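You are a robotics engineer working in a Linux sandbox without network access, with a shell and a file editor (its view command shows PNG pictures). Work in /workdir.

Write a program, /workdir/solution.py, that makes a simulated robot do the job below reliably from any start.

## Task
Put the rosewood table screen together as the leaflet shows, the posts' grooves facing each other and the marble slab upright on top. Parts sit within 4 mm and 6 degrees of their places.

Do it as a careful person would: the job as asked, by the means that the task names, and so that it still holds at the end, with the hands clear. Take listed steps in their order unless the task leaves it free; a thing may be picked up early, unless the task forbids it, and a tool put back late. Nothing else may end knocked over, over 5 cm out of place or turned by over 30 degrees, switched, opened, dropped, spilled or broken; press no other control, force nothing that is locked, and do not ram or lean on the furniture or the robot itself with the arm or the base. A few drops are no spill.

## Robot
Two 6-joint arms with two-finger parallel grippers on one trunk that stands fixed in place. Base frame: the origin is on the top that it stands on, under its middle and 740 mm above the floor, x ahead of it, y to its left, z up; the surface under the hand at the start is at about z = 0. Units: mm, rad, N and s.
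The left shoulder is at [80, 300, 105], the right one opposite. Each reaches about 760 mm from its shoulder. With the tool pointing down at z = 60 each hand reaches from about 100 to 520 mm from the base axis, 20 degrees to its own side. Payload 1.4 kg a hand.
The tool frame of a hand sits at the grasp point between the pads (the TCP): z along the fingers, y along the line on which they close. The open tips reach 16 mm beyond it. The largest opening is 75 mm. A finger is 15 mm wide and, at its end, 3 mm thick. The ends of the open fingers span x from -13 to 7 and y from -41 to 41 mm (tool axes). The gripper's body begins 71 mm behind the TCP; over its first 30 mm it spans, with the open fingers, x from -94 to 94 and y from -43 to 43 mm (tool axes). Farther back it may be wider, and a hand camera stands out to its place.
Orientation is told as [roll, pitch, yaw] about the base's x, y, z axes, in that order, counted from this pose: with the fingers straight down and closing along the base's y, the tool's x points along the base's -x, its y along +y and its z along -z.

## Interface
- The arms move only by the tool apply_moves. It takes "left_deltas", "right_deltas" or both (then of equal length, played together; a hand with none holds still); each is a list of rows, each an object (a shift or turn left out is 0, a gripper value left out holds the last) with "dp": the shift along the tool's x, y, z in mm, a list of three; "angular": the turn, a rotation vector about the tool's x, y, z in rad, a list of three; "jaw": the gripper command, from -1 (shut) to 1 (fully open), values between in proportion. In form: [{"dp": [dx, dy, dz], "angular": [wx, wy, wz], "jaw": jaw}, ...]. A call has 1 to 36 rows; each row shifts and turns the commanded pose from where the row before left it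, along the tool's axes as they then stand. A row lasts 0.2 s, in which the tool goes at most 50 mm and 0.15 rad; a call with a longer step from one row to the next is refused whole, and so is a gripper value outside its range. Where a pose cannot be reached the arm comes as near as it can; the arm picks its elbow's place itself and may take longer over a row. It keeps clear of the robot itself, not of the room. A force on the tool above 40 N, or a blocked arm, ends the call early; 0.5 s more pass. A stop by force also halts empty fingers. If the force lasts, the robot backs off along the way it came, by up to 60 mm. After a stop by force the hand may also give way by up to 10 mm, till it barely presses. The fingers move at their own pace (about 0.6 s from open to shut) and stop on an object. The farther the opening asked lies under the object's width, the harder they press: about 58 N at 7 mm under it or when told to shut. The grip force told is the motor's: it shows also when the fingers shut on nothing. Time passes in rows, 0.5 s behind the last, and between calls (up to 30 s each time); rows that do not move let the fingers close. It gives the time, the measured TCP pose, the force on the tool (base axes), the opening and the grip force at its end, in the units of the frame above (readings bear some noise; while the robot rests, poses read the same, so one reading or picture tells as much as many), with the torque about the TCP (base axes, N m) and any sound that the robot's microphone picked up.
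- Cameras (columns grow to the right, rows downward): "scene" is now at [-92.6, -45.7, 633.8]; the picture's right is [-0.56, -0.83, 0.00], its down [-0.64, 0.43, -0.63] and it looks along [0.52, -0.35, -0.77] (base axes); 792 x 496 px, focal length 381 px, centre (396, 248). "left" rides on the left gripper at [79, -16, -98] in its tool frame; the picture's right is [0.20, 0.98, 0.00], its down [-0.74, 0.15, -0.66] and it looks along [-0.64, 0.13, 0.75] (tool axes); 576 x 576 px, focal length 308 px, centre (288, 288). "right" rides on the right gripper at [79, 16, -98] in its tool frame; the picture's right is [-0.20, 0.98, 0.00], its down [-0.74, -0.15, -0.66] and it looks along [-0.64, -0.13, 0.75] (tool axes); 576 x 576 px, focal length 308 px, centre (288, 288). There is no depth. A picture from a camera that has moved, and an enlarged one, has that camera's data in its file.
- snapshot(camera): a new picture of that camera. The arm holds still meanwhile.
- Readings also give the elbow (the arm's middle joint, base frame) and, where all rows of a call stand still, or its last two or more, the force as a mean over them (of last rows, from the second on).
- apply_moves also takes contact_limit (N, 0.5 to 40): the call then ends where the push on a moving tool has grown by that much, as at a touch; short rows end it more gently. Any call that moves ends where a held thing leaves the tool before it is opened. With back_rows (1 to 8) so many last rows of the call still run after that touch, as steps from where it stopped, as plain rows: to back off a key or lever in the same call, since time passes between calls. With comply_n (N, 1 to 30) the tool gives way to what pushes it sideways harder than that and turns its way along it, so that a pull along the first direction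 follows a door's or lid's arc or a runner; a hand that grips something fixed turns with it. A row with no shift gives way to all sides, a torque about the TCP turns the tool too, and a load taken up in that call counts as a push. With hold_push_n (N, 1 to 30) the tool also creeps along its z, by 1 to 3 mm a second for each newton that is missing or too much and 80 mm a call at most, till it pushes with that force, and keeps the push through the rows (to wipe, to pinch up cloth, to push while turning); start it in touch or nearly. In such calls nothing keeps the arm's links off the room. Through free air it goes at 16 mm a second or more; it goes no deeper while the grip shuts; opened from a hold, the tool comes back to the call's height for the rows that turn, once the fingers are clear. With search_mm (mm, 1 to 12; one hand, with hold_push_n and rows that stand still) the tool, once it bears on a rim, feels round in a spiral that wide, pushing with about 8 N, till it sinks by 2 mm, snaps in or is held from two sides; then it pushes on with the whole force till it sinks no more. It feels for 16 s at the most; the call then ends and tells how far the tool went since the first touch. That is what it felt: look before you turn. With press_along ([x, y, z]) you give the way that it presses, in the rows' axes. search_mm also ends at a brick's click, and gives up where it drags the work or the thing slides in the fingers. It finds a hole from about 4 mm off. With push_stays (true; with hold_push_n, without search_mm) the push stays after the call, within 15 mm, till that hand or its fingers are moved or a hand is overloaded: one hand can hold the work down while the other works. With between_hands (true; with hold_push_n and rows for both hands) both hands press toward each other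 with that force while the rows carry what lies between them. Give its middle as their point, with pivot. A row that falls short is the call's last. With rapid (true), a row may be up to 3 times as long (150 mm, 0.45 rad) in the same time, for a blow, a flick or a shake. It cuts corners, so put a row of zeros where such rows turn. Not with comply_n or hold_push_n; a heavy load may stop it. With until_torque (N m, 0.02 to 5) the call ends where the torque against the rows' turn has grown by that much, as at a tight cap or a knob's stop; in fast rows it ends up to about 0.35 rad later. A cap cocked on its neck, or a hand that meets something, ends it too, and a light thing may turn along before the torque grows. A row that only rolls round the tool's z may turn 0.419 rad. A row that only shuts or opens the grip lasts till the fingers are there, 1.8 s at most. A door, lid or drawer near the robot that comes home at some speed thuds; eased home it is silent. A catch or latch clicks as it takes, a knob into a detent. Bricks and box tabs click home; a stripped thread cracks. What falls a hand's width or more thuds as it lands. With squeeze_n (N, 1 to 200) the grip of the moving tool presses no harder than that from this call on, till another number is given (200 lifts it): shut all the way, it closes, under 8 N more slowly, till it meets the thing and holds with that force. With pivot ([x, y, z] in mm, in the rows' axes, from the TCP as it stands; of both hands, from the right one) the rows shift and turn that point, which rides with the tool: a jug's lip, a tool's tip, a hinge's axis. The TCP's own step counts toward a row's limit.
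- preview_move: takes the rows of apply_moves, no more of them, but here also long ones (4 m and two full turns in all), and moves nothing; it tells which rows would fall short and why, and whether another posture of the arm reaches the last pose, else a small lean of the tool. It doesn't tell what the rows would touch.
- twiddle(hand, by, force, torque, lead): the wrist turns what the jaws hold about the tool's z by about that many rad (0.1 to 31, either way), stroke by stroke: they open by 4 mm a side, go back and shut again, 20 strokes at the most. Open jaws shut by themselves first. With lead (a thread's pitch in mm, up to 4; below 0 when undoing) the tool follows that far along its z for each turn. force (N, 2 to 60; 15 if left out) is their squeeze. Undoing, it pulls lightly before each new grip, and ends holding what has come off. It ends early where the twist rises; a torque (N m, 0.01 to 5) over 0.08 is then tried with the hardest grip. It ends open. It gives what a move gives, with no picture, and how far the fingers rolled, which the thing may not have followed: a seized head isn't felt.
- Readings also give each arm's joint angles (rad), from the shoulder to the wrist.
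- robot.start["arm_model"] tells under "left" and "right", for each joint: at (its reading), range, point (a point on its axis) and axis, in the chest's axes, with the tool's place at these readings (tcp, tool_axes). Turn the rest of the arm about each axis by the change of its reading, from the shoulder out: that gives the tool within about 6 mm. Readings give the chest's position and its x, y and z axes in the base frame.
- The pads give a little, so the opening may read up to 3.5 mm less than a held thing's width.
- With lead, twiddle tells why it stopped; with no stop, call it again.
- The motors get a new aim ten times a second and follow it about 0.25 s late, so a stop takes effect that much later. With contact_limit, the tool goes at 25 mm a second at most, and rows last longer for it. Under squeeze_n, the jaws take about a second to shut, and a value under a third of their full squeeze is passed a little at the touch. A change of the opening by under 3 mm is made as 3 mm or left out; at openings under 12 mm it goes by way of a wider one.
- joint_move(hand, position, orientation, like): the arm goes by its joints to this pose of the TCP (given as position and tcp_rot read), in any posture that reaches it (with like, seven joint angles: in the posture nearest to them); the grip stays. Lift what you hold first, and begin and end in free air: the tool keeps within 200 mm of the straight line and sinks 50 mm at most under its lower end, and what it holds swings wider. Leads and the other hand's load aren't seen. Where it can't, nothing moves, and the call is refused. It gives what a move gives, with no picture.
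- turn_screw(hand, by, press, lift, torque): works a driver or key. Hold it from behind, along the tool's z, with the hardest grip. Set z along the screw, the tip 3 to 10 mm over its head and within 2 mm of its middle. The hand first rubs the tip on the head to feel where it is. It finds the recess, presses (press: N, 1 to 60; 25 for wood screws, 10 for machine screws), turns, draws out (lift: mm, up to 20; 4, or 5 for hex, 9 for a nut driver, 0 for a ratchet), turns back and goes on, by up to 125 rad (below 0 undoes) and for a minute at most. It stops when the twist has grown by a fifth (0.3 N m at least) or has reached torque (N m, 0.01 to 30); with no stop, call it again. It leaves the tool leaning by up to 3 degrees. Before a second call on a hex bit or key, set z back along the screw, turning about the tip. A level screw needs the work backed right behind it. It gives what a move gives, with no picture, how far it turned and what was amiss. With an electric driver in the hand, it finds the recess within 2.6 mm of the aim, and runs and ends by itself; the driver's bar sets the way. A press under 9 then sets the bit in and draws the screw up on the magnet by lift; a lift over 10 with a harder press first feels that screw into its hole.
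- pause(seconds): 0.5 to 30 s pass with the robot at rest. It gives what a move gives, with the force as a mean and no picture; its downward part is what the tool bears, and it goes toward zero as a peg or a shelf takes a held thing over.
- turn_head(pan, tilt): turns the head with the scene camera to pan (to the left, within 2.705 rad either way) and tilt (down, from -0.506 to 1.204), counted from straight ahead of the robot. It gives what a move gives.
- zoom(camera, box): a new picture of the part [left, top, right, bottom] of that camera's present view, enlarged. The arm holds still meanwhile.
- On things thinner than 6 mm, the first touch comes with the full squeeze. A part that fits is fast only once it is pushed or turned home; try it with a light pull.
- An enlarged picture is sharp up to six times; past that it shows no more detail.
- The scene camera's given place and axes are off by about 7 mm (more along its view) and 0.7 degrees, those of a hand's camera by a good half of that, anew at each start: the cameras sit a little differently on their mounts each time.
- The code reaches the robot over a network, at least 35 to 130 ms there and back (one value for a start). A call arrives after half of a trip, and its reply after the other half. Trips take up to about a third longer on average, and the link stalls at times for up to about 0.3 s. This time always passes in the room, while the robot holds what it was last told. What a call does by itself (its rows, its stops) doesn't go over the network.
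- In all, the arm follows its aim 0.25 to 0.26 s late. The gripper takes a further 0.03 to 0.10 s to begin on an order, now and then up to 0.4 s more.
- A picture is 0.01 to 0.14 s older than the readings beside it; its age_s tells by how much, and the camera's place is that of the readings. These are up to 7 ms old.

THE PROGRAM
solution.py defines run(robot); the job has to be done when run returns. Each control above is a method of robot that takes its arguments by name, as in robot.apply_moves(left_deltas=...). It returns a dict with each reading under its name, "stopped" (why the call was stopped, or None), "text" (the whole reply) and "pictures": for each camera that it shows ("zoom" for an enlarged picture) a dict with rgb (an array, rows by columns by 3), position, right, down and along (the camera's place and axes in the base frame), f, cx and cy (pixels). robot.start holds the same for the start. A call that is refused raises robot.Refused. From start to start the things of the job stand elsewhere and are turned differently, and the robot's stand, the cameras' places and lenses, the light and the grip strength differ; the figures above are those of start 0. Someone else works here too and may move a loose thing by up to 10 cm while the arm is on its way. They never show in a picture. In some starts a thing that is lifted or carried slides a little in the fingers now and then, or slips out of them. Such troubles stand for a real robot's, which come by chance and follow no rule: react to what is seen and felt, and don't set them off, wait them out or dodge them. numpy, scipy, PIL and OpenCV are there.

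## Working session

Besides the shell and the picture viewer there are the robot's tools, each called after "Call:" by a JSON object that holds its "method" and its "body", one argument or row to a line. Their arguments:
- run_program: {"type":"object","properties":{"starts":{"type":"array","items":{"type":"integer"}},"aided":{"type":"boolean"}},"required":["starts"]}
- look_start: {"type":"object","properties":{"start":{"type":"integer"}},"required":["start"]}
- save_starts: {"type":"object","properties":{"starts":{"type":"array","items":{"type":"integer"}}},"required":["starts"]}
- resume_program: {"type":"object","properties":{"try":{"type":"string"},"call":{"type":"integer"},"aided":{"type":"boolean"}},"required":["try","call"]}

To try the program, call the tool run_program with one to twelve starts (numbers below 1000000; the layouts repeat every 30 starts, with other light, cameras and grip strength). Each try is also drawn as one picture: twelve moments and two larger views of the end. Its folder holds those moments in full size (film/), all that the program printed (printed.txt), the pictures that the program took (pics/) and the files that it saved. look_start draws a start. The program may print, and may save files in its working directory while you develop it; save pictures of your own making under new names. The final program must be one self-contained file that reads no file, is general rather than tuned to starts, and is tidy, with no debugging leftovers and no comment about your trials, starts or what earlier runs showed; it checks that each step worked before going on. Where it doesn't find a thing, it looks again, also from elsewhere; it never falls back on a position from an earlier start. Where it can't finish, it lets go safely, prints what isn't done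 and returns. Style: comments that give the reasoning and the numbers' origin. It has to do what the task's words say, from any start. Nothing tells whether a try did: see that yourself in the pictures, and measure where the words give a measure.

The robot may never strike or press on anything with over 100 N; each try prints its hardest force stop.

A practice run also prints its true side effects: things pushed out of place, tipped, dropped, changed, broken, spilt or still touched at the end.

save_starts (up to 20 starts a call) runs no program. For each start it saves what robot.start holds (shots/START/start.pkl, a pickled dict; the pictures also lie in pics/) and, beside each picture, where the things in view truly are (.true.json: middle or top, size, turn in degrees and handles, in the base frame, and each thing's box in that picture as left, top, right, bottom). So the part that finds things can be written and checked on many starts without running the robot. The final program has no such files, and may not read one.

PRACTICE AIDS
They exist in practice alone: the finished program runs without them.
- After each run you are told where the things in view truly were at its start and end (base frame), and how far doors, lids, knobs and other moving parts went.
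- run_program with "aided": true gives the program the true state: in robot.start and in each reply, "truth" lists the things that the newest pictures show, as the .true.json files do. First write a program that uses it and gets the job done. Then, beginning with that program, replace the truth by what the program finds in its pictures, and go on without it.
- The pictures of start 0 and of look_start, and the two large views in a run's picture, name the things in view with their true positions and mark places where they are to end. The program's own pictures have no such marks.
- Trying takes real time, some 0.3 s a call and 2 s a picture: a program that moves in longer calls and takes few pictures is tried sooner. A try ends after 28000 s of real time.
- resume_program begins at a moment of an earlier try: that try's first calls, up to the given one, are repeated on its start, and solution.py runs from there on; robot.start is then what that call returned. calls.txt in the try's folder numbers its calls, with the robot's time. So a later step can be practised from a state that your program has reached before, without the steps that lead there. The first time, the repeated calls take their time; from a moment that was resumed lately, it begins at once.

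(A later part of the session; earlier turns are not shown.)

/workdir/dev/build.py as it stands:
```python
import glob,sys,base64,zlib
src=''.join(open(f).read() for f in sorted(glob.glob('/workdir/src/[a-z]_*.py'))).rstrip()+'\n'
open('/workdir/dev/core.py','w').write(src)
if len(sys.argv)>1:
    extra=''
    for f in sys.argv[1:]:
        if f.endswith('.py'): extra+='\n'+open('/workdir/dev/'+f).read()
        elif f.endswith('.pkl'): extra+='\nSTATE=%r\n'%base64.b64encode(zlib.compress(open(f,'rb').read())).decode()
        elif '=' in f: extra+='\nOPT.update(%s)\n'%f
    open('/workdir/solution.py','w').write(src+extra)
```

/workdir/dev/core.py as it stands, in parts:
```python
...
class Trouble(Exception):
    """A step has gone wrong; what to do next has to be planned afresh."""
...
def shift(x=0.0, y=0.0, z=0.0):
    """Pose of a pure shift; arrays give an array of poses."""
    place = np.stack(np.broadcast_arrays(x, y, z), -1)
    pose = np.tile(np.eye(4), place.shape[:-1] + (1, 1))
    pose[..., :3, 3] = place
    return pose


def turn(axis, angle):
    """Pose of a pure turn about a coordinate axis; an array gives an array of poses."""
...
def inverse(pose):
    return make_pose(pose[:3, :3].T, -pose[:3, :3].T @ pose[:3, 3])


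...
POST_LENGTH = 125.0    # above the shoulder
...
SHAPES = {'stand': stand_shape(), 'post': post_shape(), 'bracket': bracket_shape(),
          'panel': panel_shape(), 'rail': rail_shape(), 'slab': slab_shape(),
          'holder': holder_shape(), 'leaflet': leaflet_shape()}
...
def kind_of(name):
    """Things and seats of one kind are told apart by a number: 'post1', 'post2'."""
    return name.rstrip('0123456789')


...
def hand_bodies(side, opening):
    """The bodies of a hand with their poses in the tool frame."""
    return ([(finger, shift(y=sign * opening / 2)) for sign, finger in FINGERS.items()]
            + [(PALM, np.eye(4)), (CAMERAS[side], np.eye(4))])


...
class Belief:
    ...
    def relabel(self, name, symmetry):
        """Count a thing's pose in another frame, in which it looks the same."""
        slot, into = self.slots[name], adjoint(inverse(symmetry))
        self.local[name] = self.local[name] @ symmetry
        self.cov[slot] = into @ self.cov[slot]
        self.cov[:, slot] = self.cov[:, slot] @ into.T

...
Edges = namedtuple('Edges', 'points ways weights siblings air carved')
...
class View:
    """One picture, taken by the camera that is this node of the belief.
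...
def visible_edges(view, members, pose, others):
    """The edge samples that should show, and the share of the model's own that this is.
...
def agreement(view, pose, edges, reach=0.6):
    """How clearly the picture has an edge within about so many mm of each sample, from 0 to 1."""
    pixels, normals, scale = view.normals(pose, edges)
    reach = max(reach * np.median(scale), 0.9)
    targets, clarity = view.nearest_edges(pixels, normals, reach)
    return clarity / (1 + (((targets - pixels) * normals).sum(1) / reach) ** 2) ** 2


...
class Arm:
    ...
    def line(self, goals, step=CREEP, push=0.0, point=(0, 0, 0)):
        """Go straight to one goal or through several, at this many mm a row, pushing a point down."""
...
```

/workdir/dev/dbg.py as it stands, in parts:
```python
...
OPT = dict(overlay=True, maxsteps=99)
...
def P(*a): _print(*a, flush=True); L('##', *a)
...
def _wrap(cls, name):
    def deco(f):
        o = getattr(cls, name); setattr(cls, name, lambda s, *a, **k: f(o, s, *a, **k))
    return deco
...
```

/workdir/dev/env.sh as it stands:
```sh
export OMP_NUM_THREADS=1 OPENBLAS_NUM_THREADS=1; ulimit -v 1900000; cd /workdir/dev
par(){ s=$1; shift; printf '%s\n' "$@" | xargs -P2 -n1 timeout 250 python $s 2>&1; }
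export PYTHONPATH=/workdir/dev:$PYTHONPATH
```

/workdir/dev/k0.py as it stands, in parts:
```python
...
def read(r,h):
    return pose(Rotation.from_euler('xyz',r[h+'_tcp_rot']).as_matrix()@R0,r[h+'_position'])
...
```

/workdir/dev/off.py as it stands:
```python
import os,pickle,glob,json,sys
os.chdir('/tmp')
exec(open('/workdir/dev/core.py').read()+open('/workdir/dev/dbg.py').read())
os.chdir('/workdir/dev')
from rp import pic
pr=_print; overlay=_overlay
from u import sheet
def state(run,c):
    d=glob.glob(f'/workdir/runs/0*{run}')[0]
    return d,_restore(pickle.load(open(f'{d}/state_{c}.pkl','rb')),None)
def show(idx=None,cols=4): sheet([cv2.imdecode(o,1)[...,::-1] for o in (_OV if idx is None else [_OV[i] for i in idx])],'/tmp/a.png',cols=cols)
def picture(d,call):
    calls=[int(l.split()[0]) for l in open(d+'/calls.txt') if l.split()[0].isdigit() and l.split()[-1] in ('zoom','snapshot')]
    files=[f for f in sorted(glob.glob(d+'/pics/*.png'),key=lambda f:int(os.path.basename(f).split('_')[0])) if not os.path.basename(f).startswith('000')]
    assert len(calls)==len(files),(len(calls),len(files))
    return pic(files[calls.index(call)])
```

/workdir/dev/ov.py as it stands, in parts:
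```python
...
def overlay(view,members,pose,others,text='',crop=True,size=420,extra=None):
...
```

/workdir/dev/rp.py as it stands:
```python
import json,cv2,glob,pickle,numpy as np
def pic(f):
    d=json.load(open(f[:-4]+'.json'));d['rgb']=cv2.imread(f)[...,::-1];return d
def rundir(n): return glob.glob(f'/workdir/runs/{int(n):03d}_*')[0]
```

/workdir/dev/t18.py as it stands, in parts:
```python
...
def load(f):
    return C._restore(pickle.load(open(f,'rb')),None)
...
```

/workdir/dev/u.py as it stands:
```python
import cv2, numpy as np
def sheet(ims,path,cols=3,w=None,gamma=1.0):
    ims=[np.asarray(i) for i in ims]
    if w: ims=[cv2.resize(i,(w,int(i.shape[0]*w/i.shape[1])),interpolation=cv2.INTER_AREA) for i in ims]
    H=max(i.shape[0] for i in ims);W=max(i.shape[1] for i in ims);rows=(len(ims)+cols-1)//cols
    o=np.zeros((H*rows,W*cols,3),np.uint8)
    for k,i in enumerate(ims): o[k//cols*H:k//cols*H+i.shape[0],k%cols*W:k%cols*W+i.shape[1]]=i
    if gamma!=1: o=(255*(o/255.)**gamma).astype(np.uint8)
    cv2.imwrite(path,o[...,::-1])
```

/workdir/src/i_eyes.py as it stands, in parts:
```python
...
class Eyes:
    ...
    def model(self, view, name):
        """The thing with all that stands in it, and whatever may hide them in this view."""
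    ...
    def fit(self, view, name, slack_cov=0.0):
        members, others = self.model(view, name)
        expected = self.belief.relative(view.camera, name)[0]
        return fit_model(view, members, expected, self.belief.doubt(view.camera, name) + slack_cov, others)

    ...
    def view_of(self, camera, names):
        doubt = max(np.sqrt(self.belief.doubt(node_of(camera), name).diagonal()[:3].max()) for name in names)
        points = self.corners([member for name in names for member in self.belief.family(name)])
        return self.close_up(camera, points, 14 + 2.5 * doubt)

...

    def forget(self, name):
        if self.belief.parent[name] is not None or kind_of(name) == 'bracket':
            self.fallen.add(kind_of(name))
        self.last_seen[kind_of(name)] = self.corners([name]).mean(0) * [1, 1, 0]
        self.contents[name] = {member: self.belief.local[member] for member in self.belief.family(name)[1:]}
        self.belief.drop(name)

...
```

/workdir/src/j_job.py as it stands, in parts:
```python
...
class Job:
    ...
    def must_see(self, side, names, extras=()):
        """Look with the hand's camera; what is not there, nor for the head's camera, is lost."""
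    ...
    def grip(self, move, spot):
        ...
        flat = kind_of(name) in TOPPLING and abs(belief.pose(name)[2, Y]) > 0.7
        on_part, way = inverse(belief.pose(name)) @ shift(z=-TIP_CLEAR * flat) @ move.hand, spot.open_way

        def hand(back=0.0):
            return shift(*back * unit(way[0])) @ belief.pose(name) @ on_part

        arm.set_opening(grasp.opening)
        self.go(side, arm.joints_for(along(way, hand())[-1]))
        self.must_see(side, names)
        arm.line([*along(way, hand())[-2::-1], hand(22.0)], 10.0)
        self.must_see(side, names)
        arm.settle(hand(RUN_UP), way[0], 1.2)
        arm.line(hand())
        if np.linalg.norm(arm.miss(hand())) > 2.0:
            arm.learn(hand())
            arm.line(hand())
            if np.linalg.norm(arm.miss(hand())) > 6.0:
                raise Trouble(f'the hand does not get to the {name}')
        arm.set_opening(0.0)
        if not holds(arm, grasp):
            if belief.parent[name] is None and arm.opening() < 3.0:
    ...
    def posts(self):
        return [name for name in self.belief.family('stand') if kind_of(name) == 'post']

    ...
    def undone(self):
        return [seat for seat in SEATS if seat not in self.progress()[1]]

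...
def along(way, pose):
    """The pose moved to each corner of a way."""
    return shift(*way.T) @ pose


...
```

```bash
cd /workdir/dev; . ./env.sh; cat > ends3.py <<'E'
from off import *
print=pr
shape=SHAPES['post']; D=pickle.load(open('/tmp/ends.pkl','rb')); R=np.load('/tmp/R.npy')
ims=[]
for k in np.argsort(R[:,0]-np.maximum(R[:,2],R[:,4]))[[0,1,2,3,7,8]]:
    run,call,side,pose,cam,c=D[k]; v=View('r',picture('/workdir/runs/'+run,call))
    oth=[(b,inverse(cam)@q,1.0) for b,q in hand_bodies(side,35)[:3]]
    ims.append(overlay(v,[(shape,np.eye(4))],pose,oth,f'{run} {call}',480))
sheet(ims,'/tmp/a.png',cols=3)
E
python ends3.py; ./lg 74_start205 150 200 | cut -c1-170 | head -30; ./lg 72_start195 138 160 | cut -c1-170 | head -20
```

```text
[152] credit post2 support 0.76 match 0.93 size 188 -> 277
[152] credit post2 support 0.64 match 0.87 size 214 -> 254
[152] fit 55 c152 r post2 id 0.76/0.64 sh0.61 f 438 [-0.3 -8.1 -8.6 -5.1 -0.1 -0.1]
[153] credit post2 support 0.62 match 0.85 size 182 -> 235
[153] credit post2 support 0.76 match 0.93 size 188 -> 278
[153] fit 56 c153 r post2 id 0.62/0.76 sh0.61 f 455 [-0.2 0.1 0. -0. -0. -0.1]
[154] credit post2 support 0.51 match 0.79 size 251 -> 219
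[154] credit post2 support 0.52 match 0.79 size 246 -> 218
[154] fit 57 c154 r post2 id 0.51/0.52 sh0.81 f 455 [-0.1 -8.3 -15.9 -4.2 -0.1 -0. ]
[155] credit post2 support 0.55 match 0.82 size 234 -> 228
[155] credit post2 support 0.65 match 0.88 size 214 -> 256
[155] fit 58 c155 r post2 id 0.55/0.65 sh0.70 f 441 [-0.3 -0.2 19.6 -0.1 0.1 0. ]
[158] fit 59 c158 r stand True 0.73/0.73 sh0.03 f 308 [-1. -0.2 -0.6 -0.1 0.1 0. ]
[158] fit 60 c158 r rail True 0.92/0.92 sh0.40 f 308 [-0.6 -0.7 -0.3 -0. 0. 0. ]
[159] credit post2 support 0.69 match 0.80 size 318 -> 295
[159] credit post2 support 0.73 match 0.94 size 314 -> 331
[159] fit 61 c159 r post2 id 0.69/0.73 sh1.00 f 725 [-0.1 -3.2 -0.5 -4. -0.1 0. ]
[161] ## c161 558s plan(1s) post2:r -> post2 tilt 55 drop 0
[162] jaw 36 -> 36.1
[165] fit 62 c165 r post2 True 0.64/0.64 sh0.89 f 580 [0.3 0.1 -0.4 -0.2 -0. -0. ]
[166] line to [269.3 -376.5 46.7] miss [1.7 -0.6 0.7] F [-0.1 -0.1 0.7] w 36.1
[167] fit 63 c167 r post2 True 0.65/0.63 sh0.84 f 533 [0.1 0.2 -0. 0.1 -0. -0. ]
[168] line to [269.3 -376.5 36.7] miss [-0. 1.3 -0.2] F [-1. 0.4 1.7] w 36.1
[169] line to [269.3 -376.5 36.7] miss [0.4 -0.7 -1. ] F [-1. -0.7 1.3] w 36.1
[169] settled [0.4 -0.7 -1. ] rot [0.2 0.1 0.1] F [-1. -0.7 1.3]
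[170] line to [269.3 -376.5 24.7] miss [0.2 -0.4 1.2] F [-0.7 0.1 0.7] w 36.1
[171] jaw 0.0 -> 19.3
[172] line to [269. -376.1 49.1] miss [0.2 -1.8 0.7] F [0.7 -0.4 -1.8] w 19.3
[173] line to [269. -376.1 57.1] miss [-0.1 -1.8 -0.1] F [-0.1 0.5 -2.2] w 19.3
[174] fit 64 c174 r post2 True 0.69/0.69/0.70 sh0.58 f 453 [0.2 0.4 -0.3 0.4 -0.1 0.1]
[138] credit post1 support 0.15 match 0.09 size 182 -> 0
[138] credit post1 support 0.26 match 0.14 size 180 -> 0
[138] fit 64 c138 s post1 id 0.15/0.26 sh0.56 f 1852 [0.1 9.2 -1.1 -0.5 0. -0. ]
[139] credit post1 support 0.17 match 0.04 size 293 -> 0
[139] credit post1 support 0.26 match 0.11 size 243 -> 0
[139] fit 65 c139 s post1 id 0.17/0.26 sh0.76 f 1852 [0.1 9.1 -3.9 -0.5 0. 0. ]
[142] fit 66 c142 r stand True 0.85/0.85 sh0.12 f 308 [-1.2 0.2 0.1 0. 0.2 0.2]
[142] fit 67 c142 r rail True 0.74/0.74 sh0.28 f 308 [-0.1 -0.4 -0.1 -0. -0. 0.1]
[142] fit 68 c142 r post2 True 0.75/0.75 sh0.99 f 308 [-0.4 -0.5 -0. 0.1 0. 0.1]
[143] credit post1 support 0.63 match 0.87 size 191 -> 243
[143] credit post1 support 0.60 match 0.84 size 190 -> 230
[143] fit 69 c143 r post1 id 0.63/0.60 sh0.75 f 634 [-0. -0.1 20.2 -4.2 0. 0. ]
[144] credit post1 support 0.72 match 0.96 size 168 -> 268
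[144] credit post1 support 0.63 match 0.87 size 190 -> 241
[144] fit 70 c144 r post1 id 0.72/0.63 sh0.66 f 636 [-0. 0. -17.9 -0. -0. -0. ]
[145] credit post1 support 0.72 match 0.97 size 168 -> 270
[145] credit post1 support 0.59 match 0.84 size 166 -> 220
[145] fit 71 c145 r post1 id 0.72/0.59 sh0.66 f 643 [0. -2. -4.9 -0.7 0. -0. ]
[146] credit post1 support 0.62 match 0.83 size 160 -> 221
[146] credit post1 support 0.73 match 0.97 size 168 -> 271
```

View /tmp/a.png

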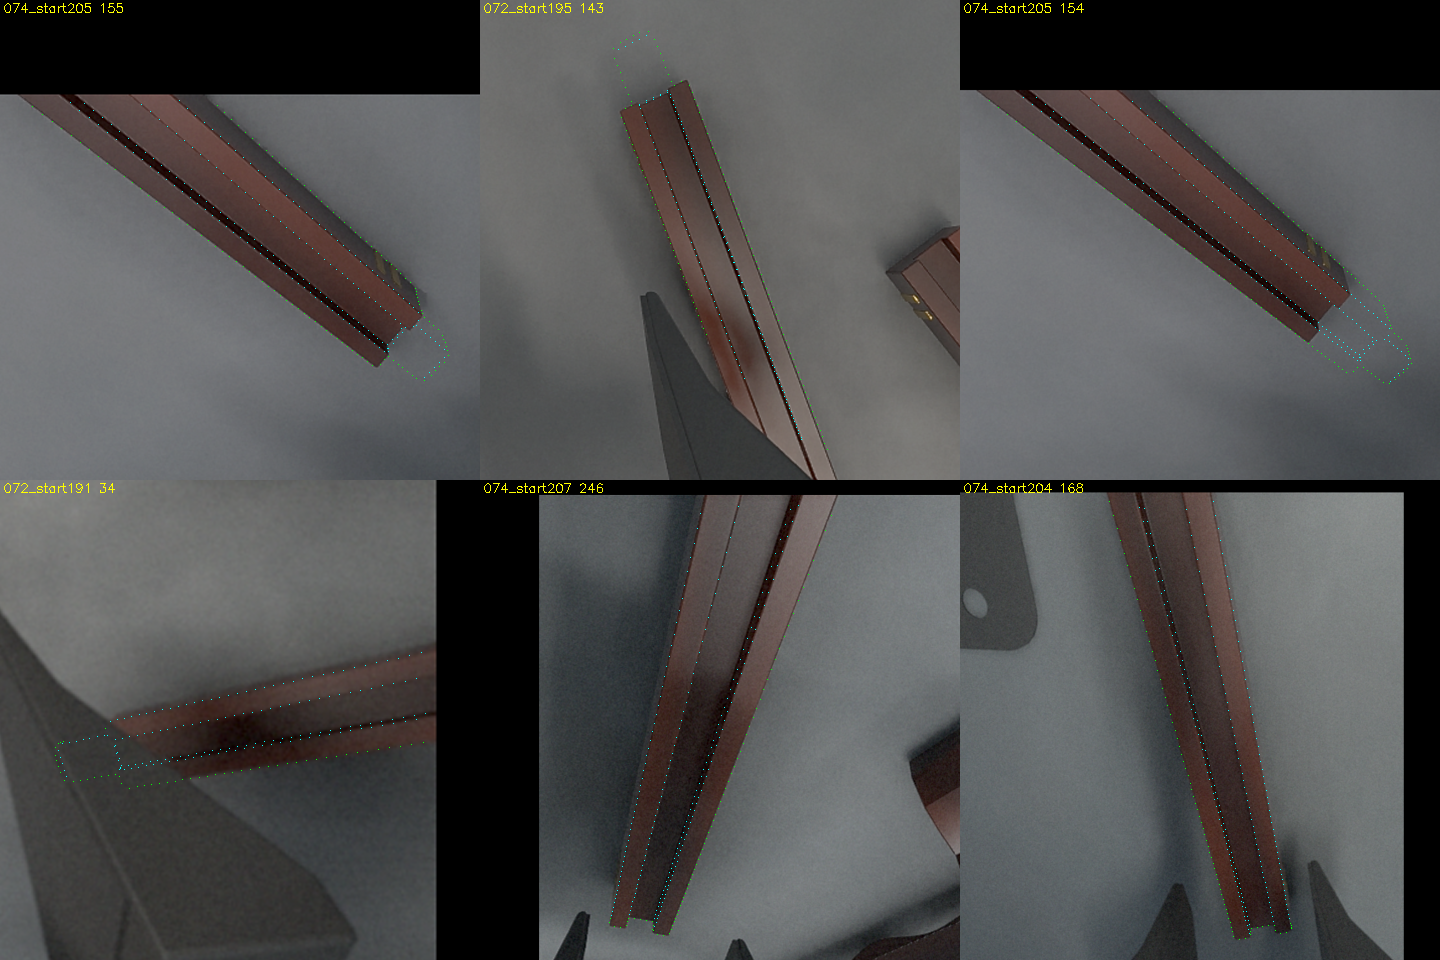

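```bash
cd /workdir/dev; . ./env.sh; python - <<'E'
p='../src/i_eyes.py'; s=open(p).read()
s=s.replace('''    def forget(self, name):
''','''    def turn_round(self, camera, name):
        """Check from close by which end of a lying post has the tenon; tells whether it was the other.

        The shaft fits as well end for end, so only the edges of the ends have a say.
        """
        view = self.view_of(camera, [name])
        fit, (members, others) = self.fit(view, name), self.model(view, name)

        def evidence(change):
            edges = visible_edges(view, members, fit.pose @ change, others)[0]
            ends = Edges(*(field[(np.abs(edges.ways[:, Z]) < 0.5) | (edges.points[:, Z] < 0)] for field in edges))
            return ends.weights @ (agreement(view, fit.pose @ change, ends, 1.0) - 0.3) if len(ends.points) else 0.0

        if not fit:
            return False
        # The mistaken model's top is at the true shoulder, at the tenon's tip, or near them.
        reverse = max(shift(z=POST_LENGTH + np.arange(-24.0, 7)) @ turn(X, np.pi), key=evidence)
        # The true way round leads by about 12, and by 6 if only one end shows.
        if mistaken := evidence(reverse) > evidence(np.eye(4)) + 3:
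            self.belief.relabel(name, reverse)
        return mistaken

    def forget(self, name):
''',1)
open(p,'w').write(s)
p='../src/j_job.py'; s=open(p).read()
s=s.replace('''        self.must_see(side, names)
        arm.line([*along(way, hand())[-2::-1], hand(22.0)], 10.0)
''','''        self.must_see(side, names)
        if kind_of(name) == 'post' and not spot.parent and self.eyes.turn_round(side, name):
            raise Trouble(f'the {name} lies the other way round')
        arm.line([*along(way, hand())[-2::-1], hand(22.0)], 10.0)
''',1)
open(p,'w').write(s)
E
python build.py; cat > ends4.py <<'E'
from off import *
print=pr
shape=SHAPES['post']; D=pickle.load(open('/tmp/ends.pkl','rb')); R=[]
for run,call,side,pose,cam,c in D:
    if np.hypot(*c[:2])>75 or abs(c[1])>8: continue
    v=View('r',picture('/workdir/runs/'+run,call))
    oth=[(b,inverse(cam)@q,1.0) for b,q in hand_bodies(side,35)[:3]]
    def ev(P):
        e,sh=visible_edges(v,[(shape,np.eye(4))],P,oth)
        e=Edges(*(f[(np.abs(e.ways[:,2])<0.5)|(e.points[:,2]<0)] for f in e))
        return e.weights@(agreement(v,P,e,1.0)-0.3) if len(e.points) else 0
    F=shift(z=POST_LENGTH + np.arange(-24.0, 7)) @ turn(X, np.pi)
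    t=ev(pose); w=[ev(pose@f) for f in F]
    R.append((t-max(w),t,max(w),np.argmax(w)-24,run,call))
x=np.array([r[0] for r in R]); print(len(x),np.percentile(x,[0,1,5,25,50,75,100]))
for r in sorted(R)[:6]: print(r)
E
python ends4.py; awk 'length>120 {print FILENAME": "FNR}' ../src/*.py
cat > flip.py <<'E'
@_wrap(Job, 'step')
def _(o, s):
    if s.practised and not _S.get('flipped'):
        _S['flipped'] = True
        for n, z in (('post1', 125), ('post2', 107)):
            if n in s.belief.parent and s.belief.parent[n] is None and n in OPT.get('flip', ('post1', 'post2')): s.belief.relabel(n, shift(z=z) @ turn(X, np.pi))
    if len(s.posts()) == 2 and not [k for k in s.undone() if 'post' in k]: raise SystemError('posts in')
    return o(s)
@_wrap(Eyes, 'turn_round')
def _(o, s, *a):
    r = o(s, *a); P('turn_round', a, r); return r
E
python build.py dbg.py flip.py maxtroubles=12
```

```text
220 [-6.7  6.2  9.9 11.5 12.5 14.5 28.5]
(np.float64(-6.683477681761032), np.float64(-11.209219162943123), np.float64(-4.525741481182091), np.int64(-23), '074_start205', 154)
(np.float64(5.0214072592051116), np.float64(7.805668743412305), np.float64(2.7842614842071933), np.int64(-19), '074_start207', 246)
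(np.float64(6.108319318474768), np.float64(6.857832779798168), np.float64(0.7495134613234002), np.int64(0), '074_start204', 168)
(np.float64(6.331214602368295), np.float64(7.1430810923347465), np.float64(0.8118664899664519), np.int64(0), '074_start204', 166)
(np.float64(6.706488514621234), np.float64(6.737919005788285), np.float64(0.03143049116705157), np.int64(0), '074_start204', 187)
(np.float64(7.729978902894317), np.float64(13.235196546782088), np.float64(5.505217643887772), np.int64(0), '074_start207', 226)
```

Call:
{"method": "run_program", "body": {
  "starts": [226,221]
}}

```text
start 226: the program ran to its end; ended at 432 s after 250 calls; force stops 0; side effects: none; picture: runs/080_start226/film.png
truly, at the start (base frame, mm): screen stand middle [229.0, -207.0, 14.0], turned -101.0 degrees; grooved post middle [178.0, -415.0, 9.0], turned 63.0 degrees; grooved post middle [284.0, -418.0, 9.0], turned 114.0 degrees; carved bracket middle [262.0, 73.0, 46.0], turned -147.0 degrees; carved bracket middle [283.0, 39.0, 46.0], turned -147.0 degrees; carved bracket middle [305.0, 5.0, 46.0], turned -147.0 degrees; carved bracket middle [326.0, -28.0, 46.0], turned -147.0 degrees; carved panel middle [334.0, 48.0, 25.0], turned -57.0 degrees; cross rail middle [391.0, -548.0, 8.0], turned -119.0 degrees; marble slab middle [373.0, 73.0, 89.0], turned -57.0 degrees; small block middle [378.0, 275.0, 11.0], turned 10.0 degrees; large cap block middle [413.0, 360.0, 18.0], turned -82.0 degrees; small block middle [388.0, 210.0, 11.0], turned -76.0 degrees; small block middle [306.0, 307.0, 11.0], turned -87.0 degrees; small block middle [306.0, 239.0, 11.0], turned -99.0 degrees; small block middle [306.0, 375.0, 11.0], turned -6.0 degrees
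truly, at the end (base frame, mm): screen stand middle [327.0, -177.0, 14.0], turned 165.0 degrees; grooved post middle [402.0, -197.0, 82.0], turned 165.0 degrees; grooved post middle [251.0, -156.0, 82.0], turned -15.0 degrees; carved bracket middle [262.0, 73.0, 46.0], turned -147.0 degrees; carved bracket middle [283.0, 39.0, 46.0], turned -147.0 degrees; carved bracket middle [305.0, 5.0, 46.0], turned -147.0 degrees; carved bracket middle [326.0, -28.0, 46.0], turned -147.0 degrees; carved panel middle [334.0, 48.0, 25.0], turned -57.0 degrees; cross rail middle [391.0, -548.0, 8.0], turned -119.0 degrees; marble slab middle [373.0, 73.0, 89.0], turned -57.0 degrees; slotted holder middle [331.0, 46.0, 11.0], turned -57.0 degrees; small block middle [306.0, 375.0, 11.0], turned -6.0 degrees; small block middle [238.0, 375.0, 11.0], turned -83.0 degrees; small block middle [306.0, 307.0, 11.0], turned -87.0 degrees; small block middle [238.0, 307.0, 11.0], turned 5.0 degrees; column plinth middle [328.0, 500.0, 69.0], turned -90.0 degrees
c84 Trouble: the stand is not where it was.
turn_round ('right', 'post1') True
c129 Trouble: the post1 lies the other way round.
turn_round ('right', 'post1') False
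turn_round ('right', 'post2') True
c174 Trouble: the post2 lies the other way round.
turn_round ('right', 'post2') False
EXC SystemError('posts in')
sdr> sdr> sdr> p1r p1r p2r p2r p2r
end calls 250 pics 97 real 439s sim 432s

start 221: the program ran to its end; ended at 442 s after 261 calls; force stops 0; side effects: none; picture: runs/080_start221/film.png
truly, at the start (base frame, mm): screen stand middle [231.0, 22.0, 14.0], turned 23.0 degrees; grooved post middle [154.0, -172.0, 9.0], turned 107.0 degrees; grooved post middle [229.0, -203.0, 9.0], turned 95.0 degrees; carved bracket middle [254.0, 298.0, 46.0], turned -167.0 degrees; carved bracket middle [263.0, 259.0, 46.0], turned -167.0 degrees; carved bracket middle [272.0, 220.0, 46.0], turned -167.0 degrees; carved bracket middle [281.0, 181.0, 46.0], turned -167.0 degrees; carved panel middle [314.0, 251.0, 25.0], turned -77.0 degrees; cross rail middle [322.0, -226.0, 8.0], turned -113.0 degrees; marble slab middle [359.0, 261.0, 89.0], turned -77.0 degrees; slotted holder middle [310.0, 250.0, 11.0], turned -77.0 degrees; leaflet middle [507.0, -96.0, 133.0], turned -99.0 degrees; small block middle [338.0, 460.0, 11.0], turned -76.0 degrees; small block middle [188.0, 489.0, 11.0], turned -102.0 degrees; small block middle [256.0, 557.0, 11.0], turned -87.0 degrees; large cap block middle [363.0, 610.0, 18.0], turned -82.0 degrees
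truly, at the end (base frame, mm): screen stand middle [280.0, -3.0, 14.0], turned 2.0 degrees; grooved post middle [358.0, 0.0, 82.0], turned -180.0 degrees; grooved post middle [202.0, -5.0, 82.0], turned 2.0 degrees; carved bracket middle [254.0, 298.0, 46.0], turned -167.0 degrees; carved bracket middle [263.0, 259.0, 46.0], turned -167.0 degrees; carved bracket middle [272.0, 220.0, 46.0], turned -167.0 degrees; carved bracket middle [281.0, 181.0, 46.0], turned -167.0 degrees; carved panel middle [314.0, 251.0, 25.0], turned -77.0 degrees; cross rail middle [322.0, -226.0, 8.0], turned -113.0 degrees; marble slab middle [359.0, 261.0, 89.0], turned -77.0 degrees; leaflet middle [507.0, -96.0, 133.0], turned -99.0 degrees; small block middle [256.0, 489.0, 11.0], turned -99.0 degrees; small block middle [188.0, 489.0, 11.0], turned -102.0 degrees; small block middle [338.0, 460.0, 11.0], turned -76.0 degrees; small block middle [256.0, 557.0, 11.0], turned -87.0 degrees; small block middle [328.0, 525.0, 11.0], turned 10.0 degrees
turn_round ('right', 'post1') True
c80 Trouble: the post1 lies the other way round.
turn_round ('right', 'post2') False
c108 Trouble: the post2 is not where it was.
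c113 Trouble: the post2 is not where it was.
c122 The post2 does not go home.
c122 Trouble: the post2 can be put nowhere.
turn_round ('right', 'post2') False
notches scene post2 [0.84, 0.11, 0.53, 0.19]
turn_round ('right', 'post1') False
EXC SystemError('posts in')
sdr> sdr> p1r p2r p2r* p1r p1r
end calls 261 pics 90 real 445s sim 442s
```

```bash
cd /workdir/dev; . ./env.sh; ./lg 80_start221 76 150 | grep -v "line to\|swing\|  at \|learn" | cut -c1-190 | head -70
```

```text
[79] fit 31 c79 r post1 True 0.46/0.47 sh0.87 f 564 [0.3 0.2 -0.8 -0. -0.1 -0. ]
[80] ## turn_round ('right', 'post1') True
[80] ## c80 Trouble: the post1 lies the other way round.
[82] ## take stock
[83] fit 32 c83 s holder True 0.61/0.61 sh0.73 f 1306 [0.2 -1. 0.1 0. -0. 0.2]
[84] fit 33 c84 s stand True 0.71/0.71 sh1.00 f 1620 [0.3 -0.6 0.2 0. 0. 0.1]
[85] fit 34 c85 s post1 True 0.67/0.67 sh1.00 f 1875 [-0.1 -0. -0.3 -0. -0. 0. ]
[86] fit 35 c86 s rail True 0.78/0.78 sh1.00 f 1875 [-0. 0. -0.1 0. 0. -0. ]
[87] fit 36 c87 s post2 True-MOVED 0.42/0.55 sh1.00 f 1886 [-0.2 0.1 -17.8 0.1 0. -0. ]
[87] ## c87 194s plan(21s) post2:r -> post2 tilt 55 drop 0
[88] jaw 36 -> 36.7
[91] fit 37 c91 r post2 True 0.46/0.49 sh0.86 f 566 [0.3 0.1 -0.7 -0.1 -0.1 0. ]
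[92] ## turn_round ('right', 'post2') False
[94] fit 38 c94 r post2 True 0.45/0.47 sh0.79 f 510 [0. -0. -0.4 -0. -0. 0. ]
[95] settled [-0.3 -0.9 -0.7] rot [0. -0.1 0.2] F [0.5 0. 2.1]
[97] jaw 0.0 -> 19.4
[100] fit 39 c100 r post2 True-MOVED 0.32/0.37/0.42 sh0.56 f 436 [-8.6 0.7 -1. 0.2 8.1 -0.4]
[105] fit 40 c105 r post2 True-MOVED 0.18/0.27/0.28 sh0.66 f 308 [-0. 0.3 -16.9 0.3 2.2 -0. ]
[105] fit 41 c105 r stand True 0.67/0.67 sh0.45 f 308 [0.2 1.3 -0.1 0.2 -0. -0.1]
[107] fit 42 c107 r post2 False 0.25/0.35/0.26 sh0.66 f 308 [0.4 -0. 0.2 0. 0.3 -0. ]
[107] fit 43 c107 r stand True 0.69/0.69 sh0.45 f 308 [-0.2 -0.2 0.2 -0. 0. -0. ]
[108] ## c108 Trouble: the post2 is not where it was.
[112] fit 44 c112 r post2 False 0.26/0.30/0.30 sh0.66 f 308 [0.2 0. 0.2 0.1 0.4 -0.1]
[112] fit 45 c112 r stand True 0.75/0.77 sh0.37 f 308 [0.5 0.1 -0. 0. -0. 0. ]
[113] ## c113 Trouble: the post2 is not where it was.
[118] fit 46 c118 r post2 True 0.42/0.45/0.49 sh0.66 f 429 [0.2 -0.1 -0. -0.1 0.1 -0.1]
[120] fit 47 c120 r post2 True 0.41/0.42/0.45 sh0.66 f 432 [0.1 -0. 0.1 -0. 0.1 -0. ]
[121] settled [0.4 0.7 -3. ] rot [-0. -0.3 0.5] F [0.7 1.6 2.7]
[122] ## c122 The post2 does not go home.
[122] ## c122 Trouble: the post2 can be put nowhere.
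[124] jaw 31.4 -> 31.4
[128] ## take stock
[129] fit 48 c129 s holder True 0.61/0.61 sh0.73 f 1319 [-0. 0. 0. 0. 0. 0.]
[130] fit 49 c130 s stand True 0.72/0.71 sh1.00 f 1638 [-0.1 -0.1 0.1 0. -0. 0. ]
[131] fit 50 c131 s post1 True 0.67/0.67 sh1.00 f 1875 [-0. -0. 0. 0. -0. 0.]
[132] fit 51 c132 s rail True 0.79/0.79 sh1.00 f 1875 [0. 0. -0. -0. 0. 0.]
[139] fit 52 c139 s leaflet2 id 0.25 sh0.90 f 852 [0.3 -3.2 -0.1 0. 0. -3.5]
[140] fit 53 c140 s leaflet2 id 0.58 sh0.34 f 1049 [10.8 -9.5 0.1 0. 0. -3. ]
[143] credit post2 support 0.41 match 0.00 size 168 -> 0
[143] credit post2 support 0.41 match 0.00 size 170 -> 0
[143] credit post2 support 0.28 match 0.00 size 262 -> 0
[143] credit post2 support 0.42 match 0.00 size 170 -> 0
[143] fit 54 c143 s post2 id 0.41/0.41/0.28/0.42 sh0.94 f 1875 [0.9 2.4 10.5 -1.9 2.3 -0.2]
[144] credit post2 support 0.18 match 0.00 size 258 -> 0
[144] credit post2 support 0.24 match 0.00 size 168 -> 0
[144] credit post2 support 0.23 match 0.00 size 160 -> 0
[144] credit post2 support 0.26 match 0.00 size 138 -> 0
[144] fit 55 c144 s post2 id 0.18/0.24/0.23/0.26 sh0.91 f 1886 [2.3 -0.1 2.5 0.2 -0.4 -0.7]
[145] credit post2 support 0.57 match 0.79 size 320 -> 252
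[145] credit post2 support 0.63 match 0.90 size 324 -> 296
[145] credit post2 support 0.22 match 0.42 size 224 -> 0
[145] credit post2 support 0.27 match 0.45 size 287 -> 0
[145] credit post2 support 0.32 match 0.80 size 224 -> 0
[145] credit post2 support 0.63 match 0.89 size 230 -> 260
[145] credit post2 support 0.23 match 0.42 size 283 -> 0
[145] credit post2 support 0.29 match 0.52 size 228 -> 0
[145] fit 56 c145 s post2 id 0.57/0.63/0.22/0.27/0.32/0.63/0.23/0.29 sh1.00 f 1886 [-1.3 0.8 -5.1 -3.7 -0.1 -0. ]
[145] ## c145 287s plan(23s) post2:r -> post2 tilt 70 drop 0
[146] jaw 36 -> 36.3
[149] fit 57 c149 r post2 True 0.65/0.65 sh0.95 f 586 [0. 0.4 -0.4 0.1 -0. -0. ]
[150] ## turn_round ('right', 'post2') False
```

```bash
cd /workdir/dev; . ./env.sh; cat > ends5.py <<'E'
from off import *
print=pr
shape=SHAPES['post']; d='/workdir/runs/080_start221'; O=pickle.load(open(d+'/obs.pkl','rb')); ims=[]
for call in (79,91,94):
    o=[o for o in O if o['call']==call and 'post' in o['name']][0]; pose=o['measured']; cam=o['cam']
    v=View('r',picture(d,call)); oth=[(b,inverse(cam)@q,1.0) for b,q in hand_bodies('right',36)[:3]]
    def ev(P):
        e,sh=visible_edges(v,[(shape,np.eye(4))],P,oth)
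        e=Edges(*(f[(np.abs(e.ways[:,2])<0.5)|(e.points[:,2]<0)] for f in e))
        return e.weights@(agreement(v,P,e,1.0)-0.3) if len(e.points) else 0
    F=shift(z=POST_LENGTH + np.arange(-24.0, 7)) @ turn(X, np.pi)
    w=np.array([ev(pose@f) for f in F]); print(call,ev(pose),w)
    ims+=[overlay(v,[(shape,np.eye(4))],pose,oth,f'{call}',520),overlay(v,[(shape,np.eye(4))],pose@F[w.argmax()],oth,f'{call} flip',520)]
sheet(ims[::2]+ims[1::2],'/tmp/a.png',cols=3)
E
python ends5.py
```

```text
79 0.8751895912630479 [-4.5 -4.4 -4.5 -3.9 -4.3 -3.9 -3.2 -3.1 -3.  -1.8 -2.  -1.7 -1.7 -1.8 -1.6 -1.7 -2.  -1.9 -1.7 -1.7 -0.9 -0.5  0.3  0.1  4.9 -0.9 -1.9 -2.  -1.8 -2.  -2. ]
91 2.406901014350617 [-3.8 -3.6 -3.1 -3.2 -2.6 -1.9 -1.3 -0.4  3.6  0.6 -1.4 -1.6 -1.5 -1.9 -1.6 -1.1 -1.4 -1.2 -1.5 -1.8 -1.8 -1.9 -1.7 -2.1 -1.9 -1.8 -1.5 -1.7 -1.8 -1.6 -1.7]
94 1.5410072025397192 [-2.4 -2.2 -2.6 -2.5 -1.8 -2.1 -1.6 -0.6  0.3  4.2 -0.5 -0.6 -0.8 -0.8 -1.1 -1.8 -2.  -1.7 -1.8 -1.8 -1.8 -1.6 -1.4 -1.9 -1.4 -1.4 -1.8 -1.1 -1.5 -1.9 -1.9]
```

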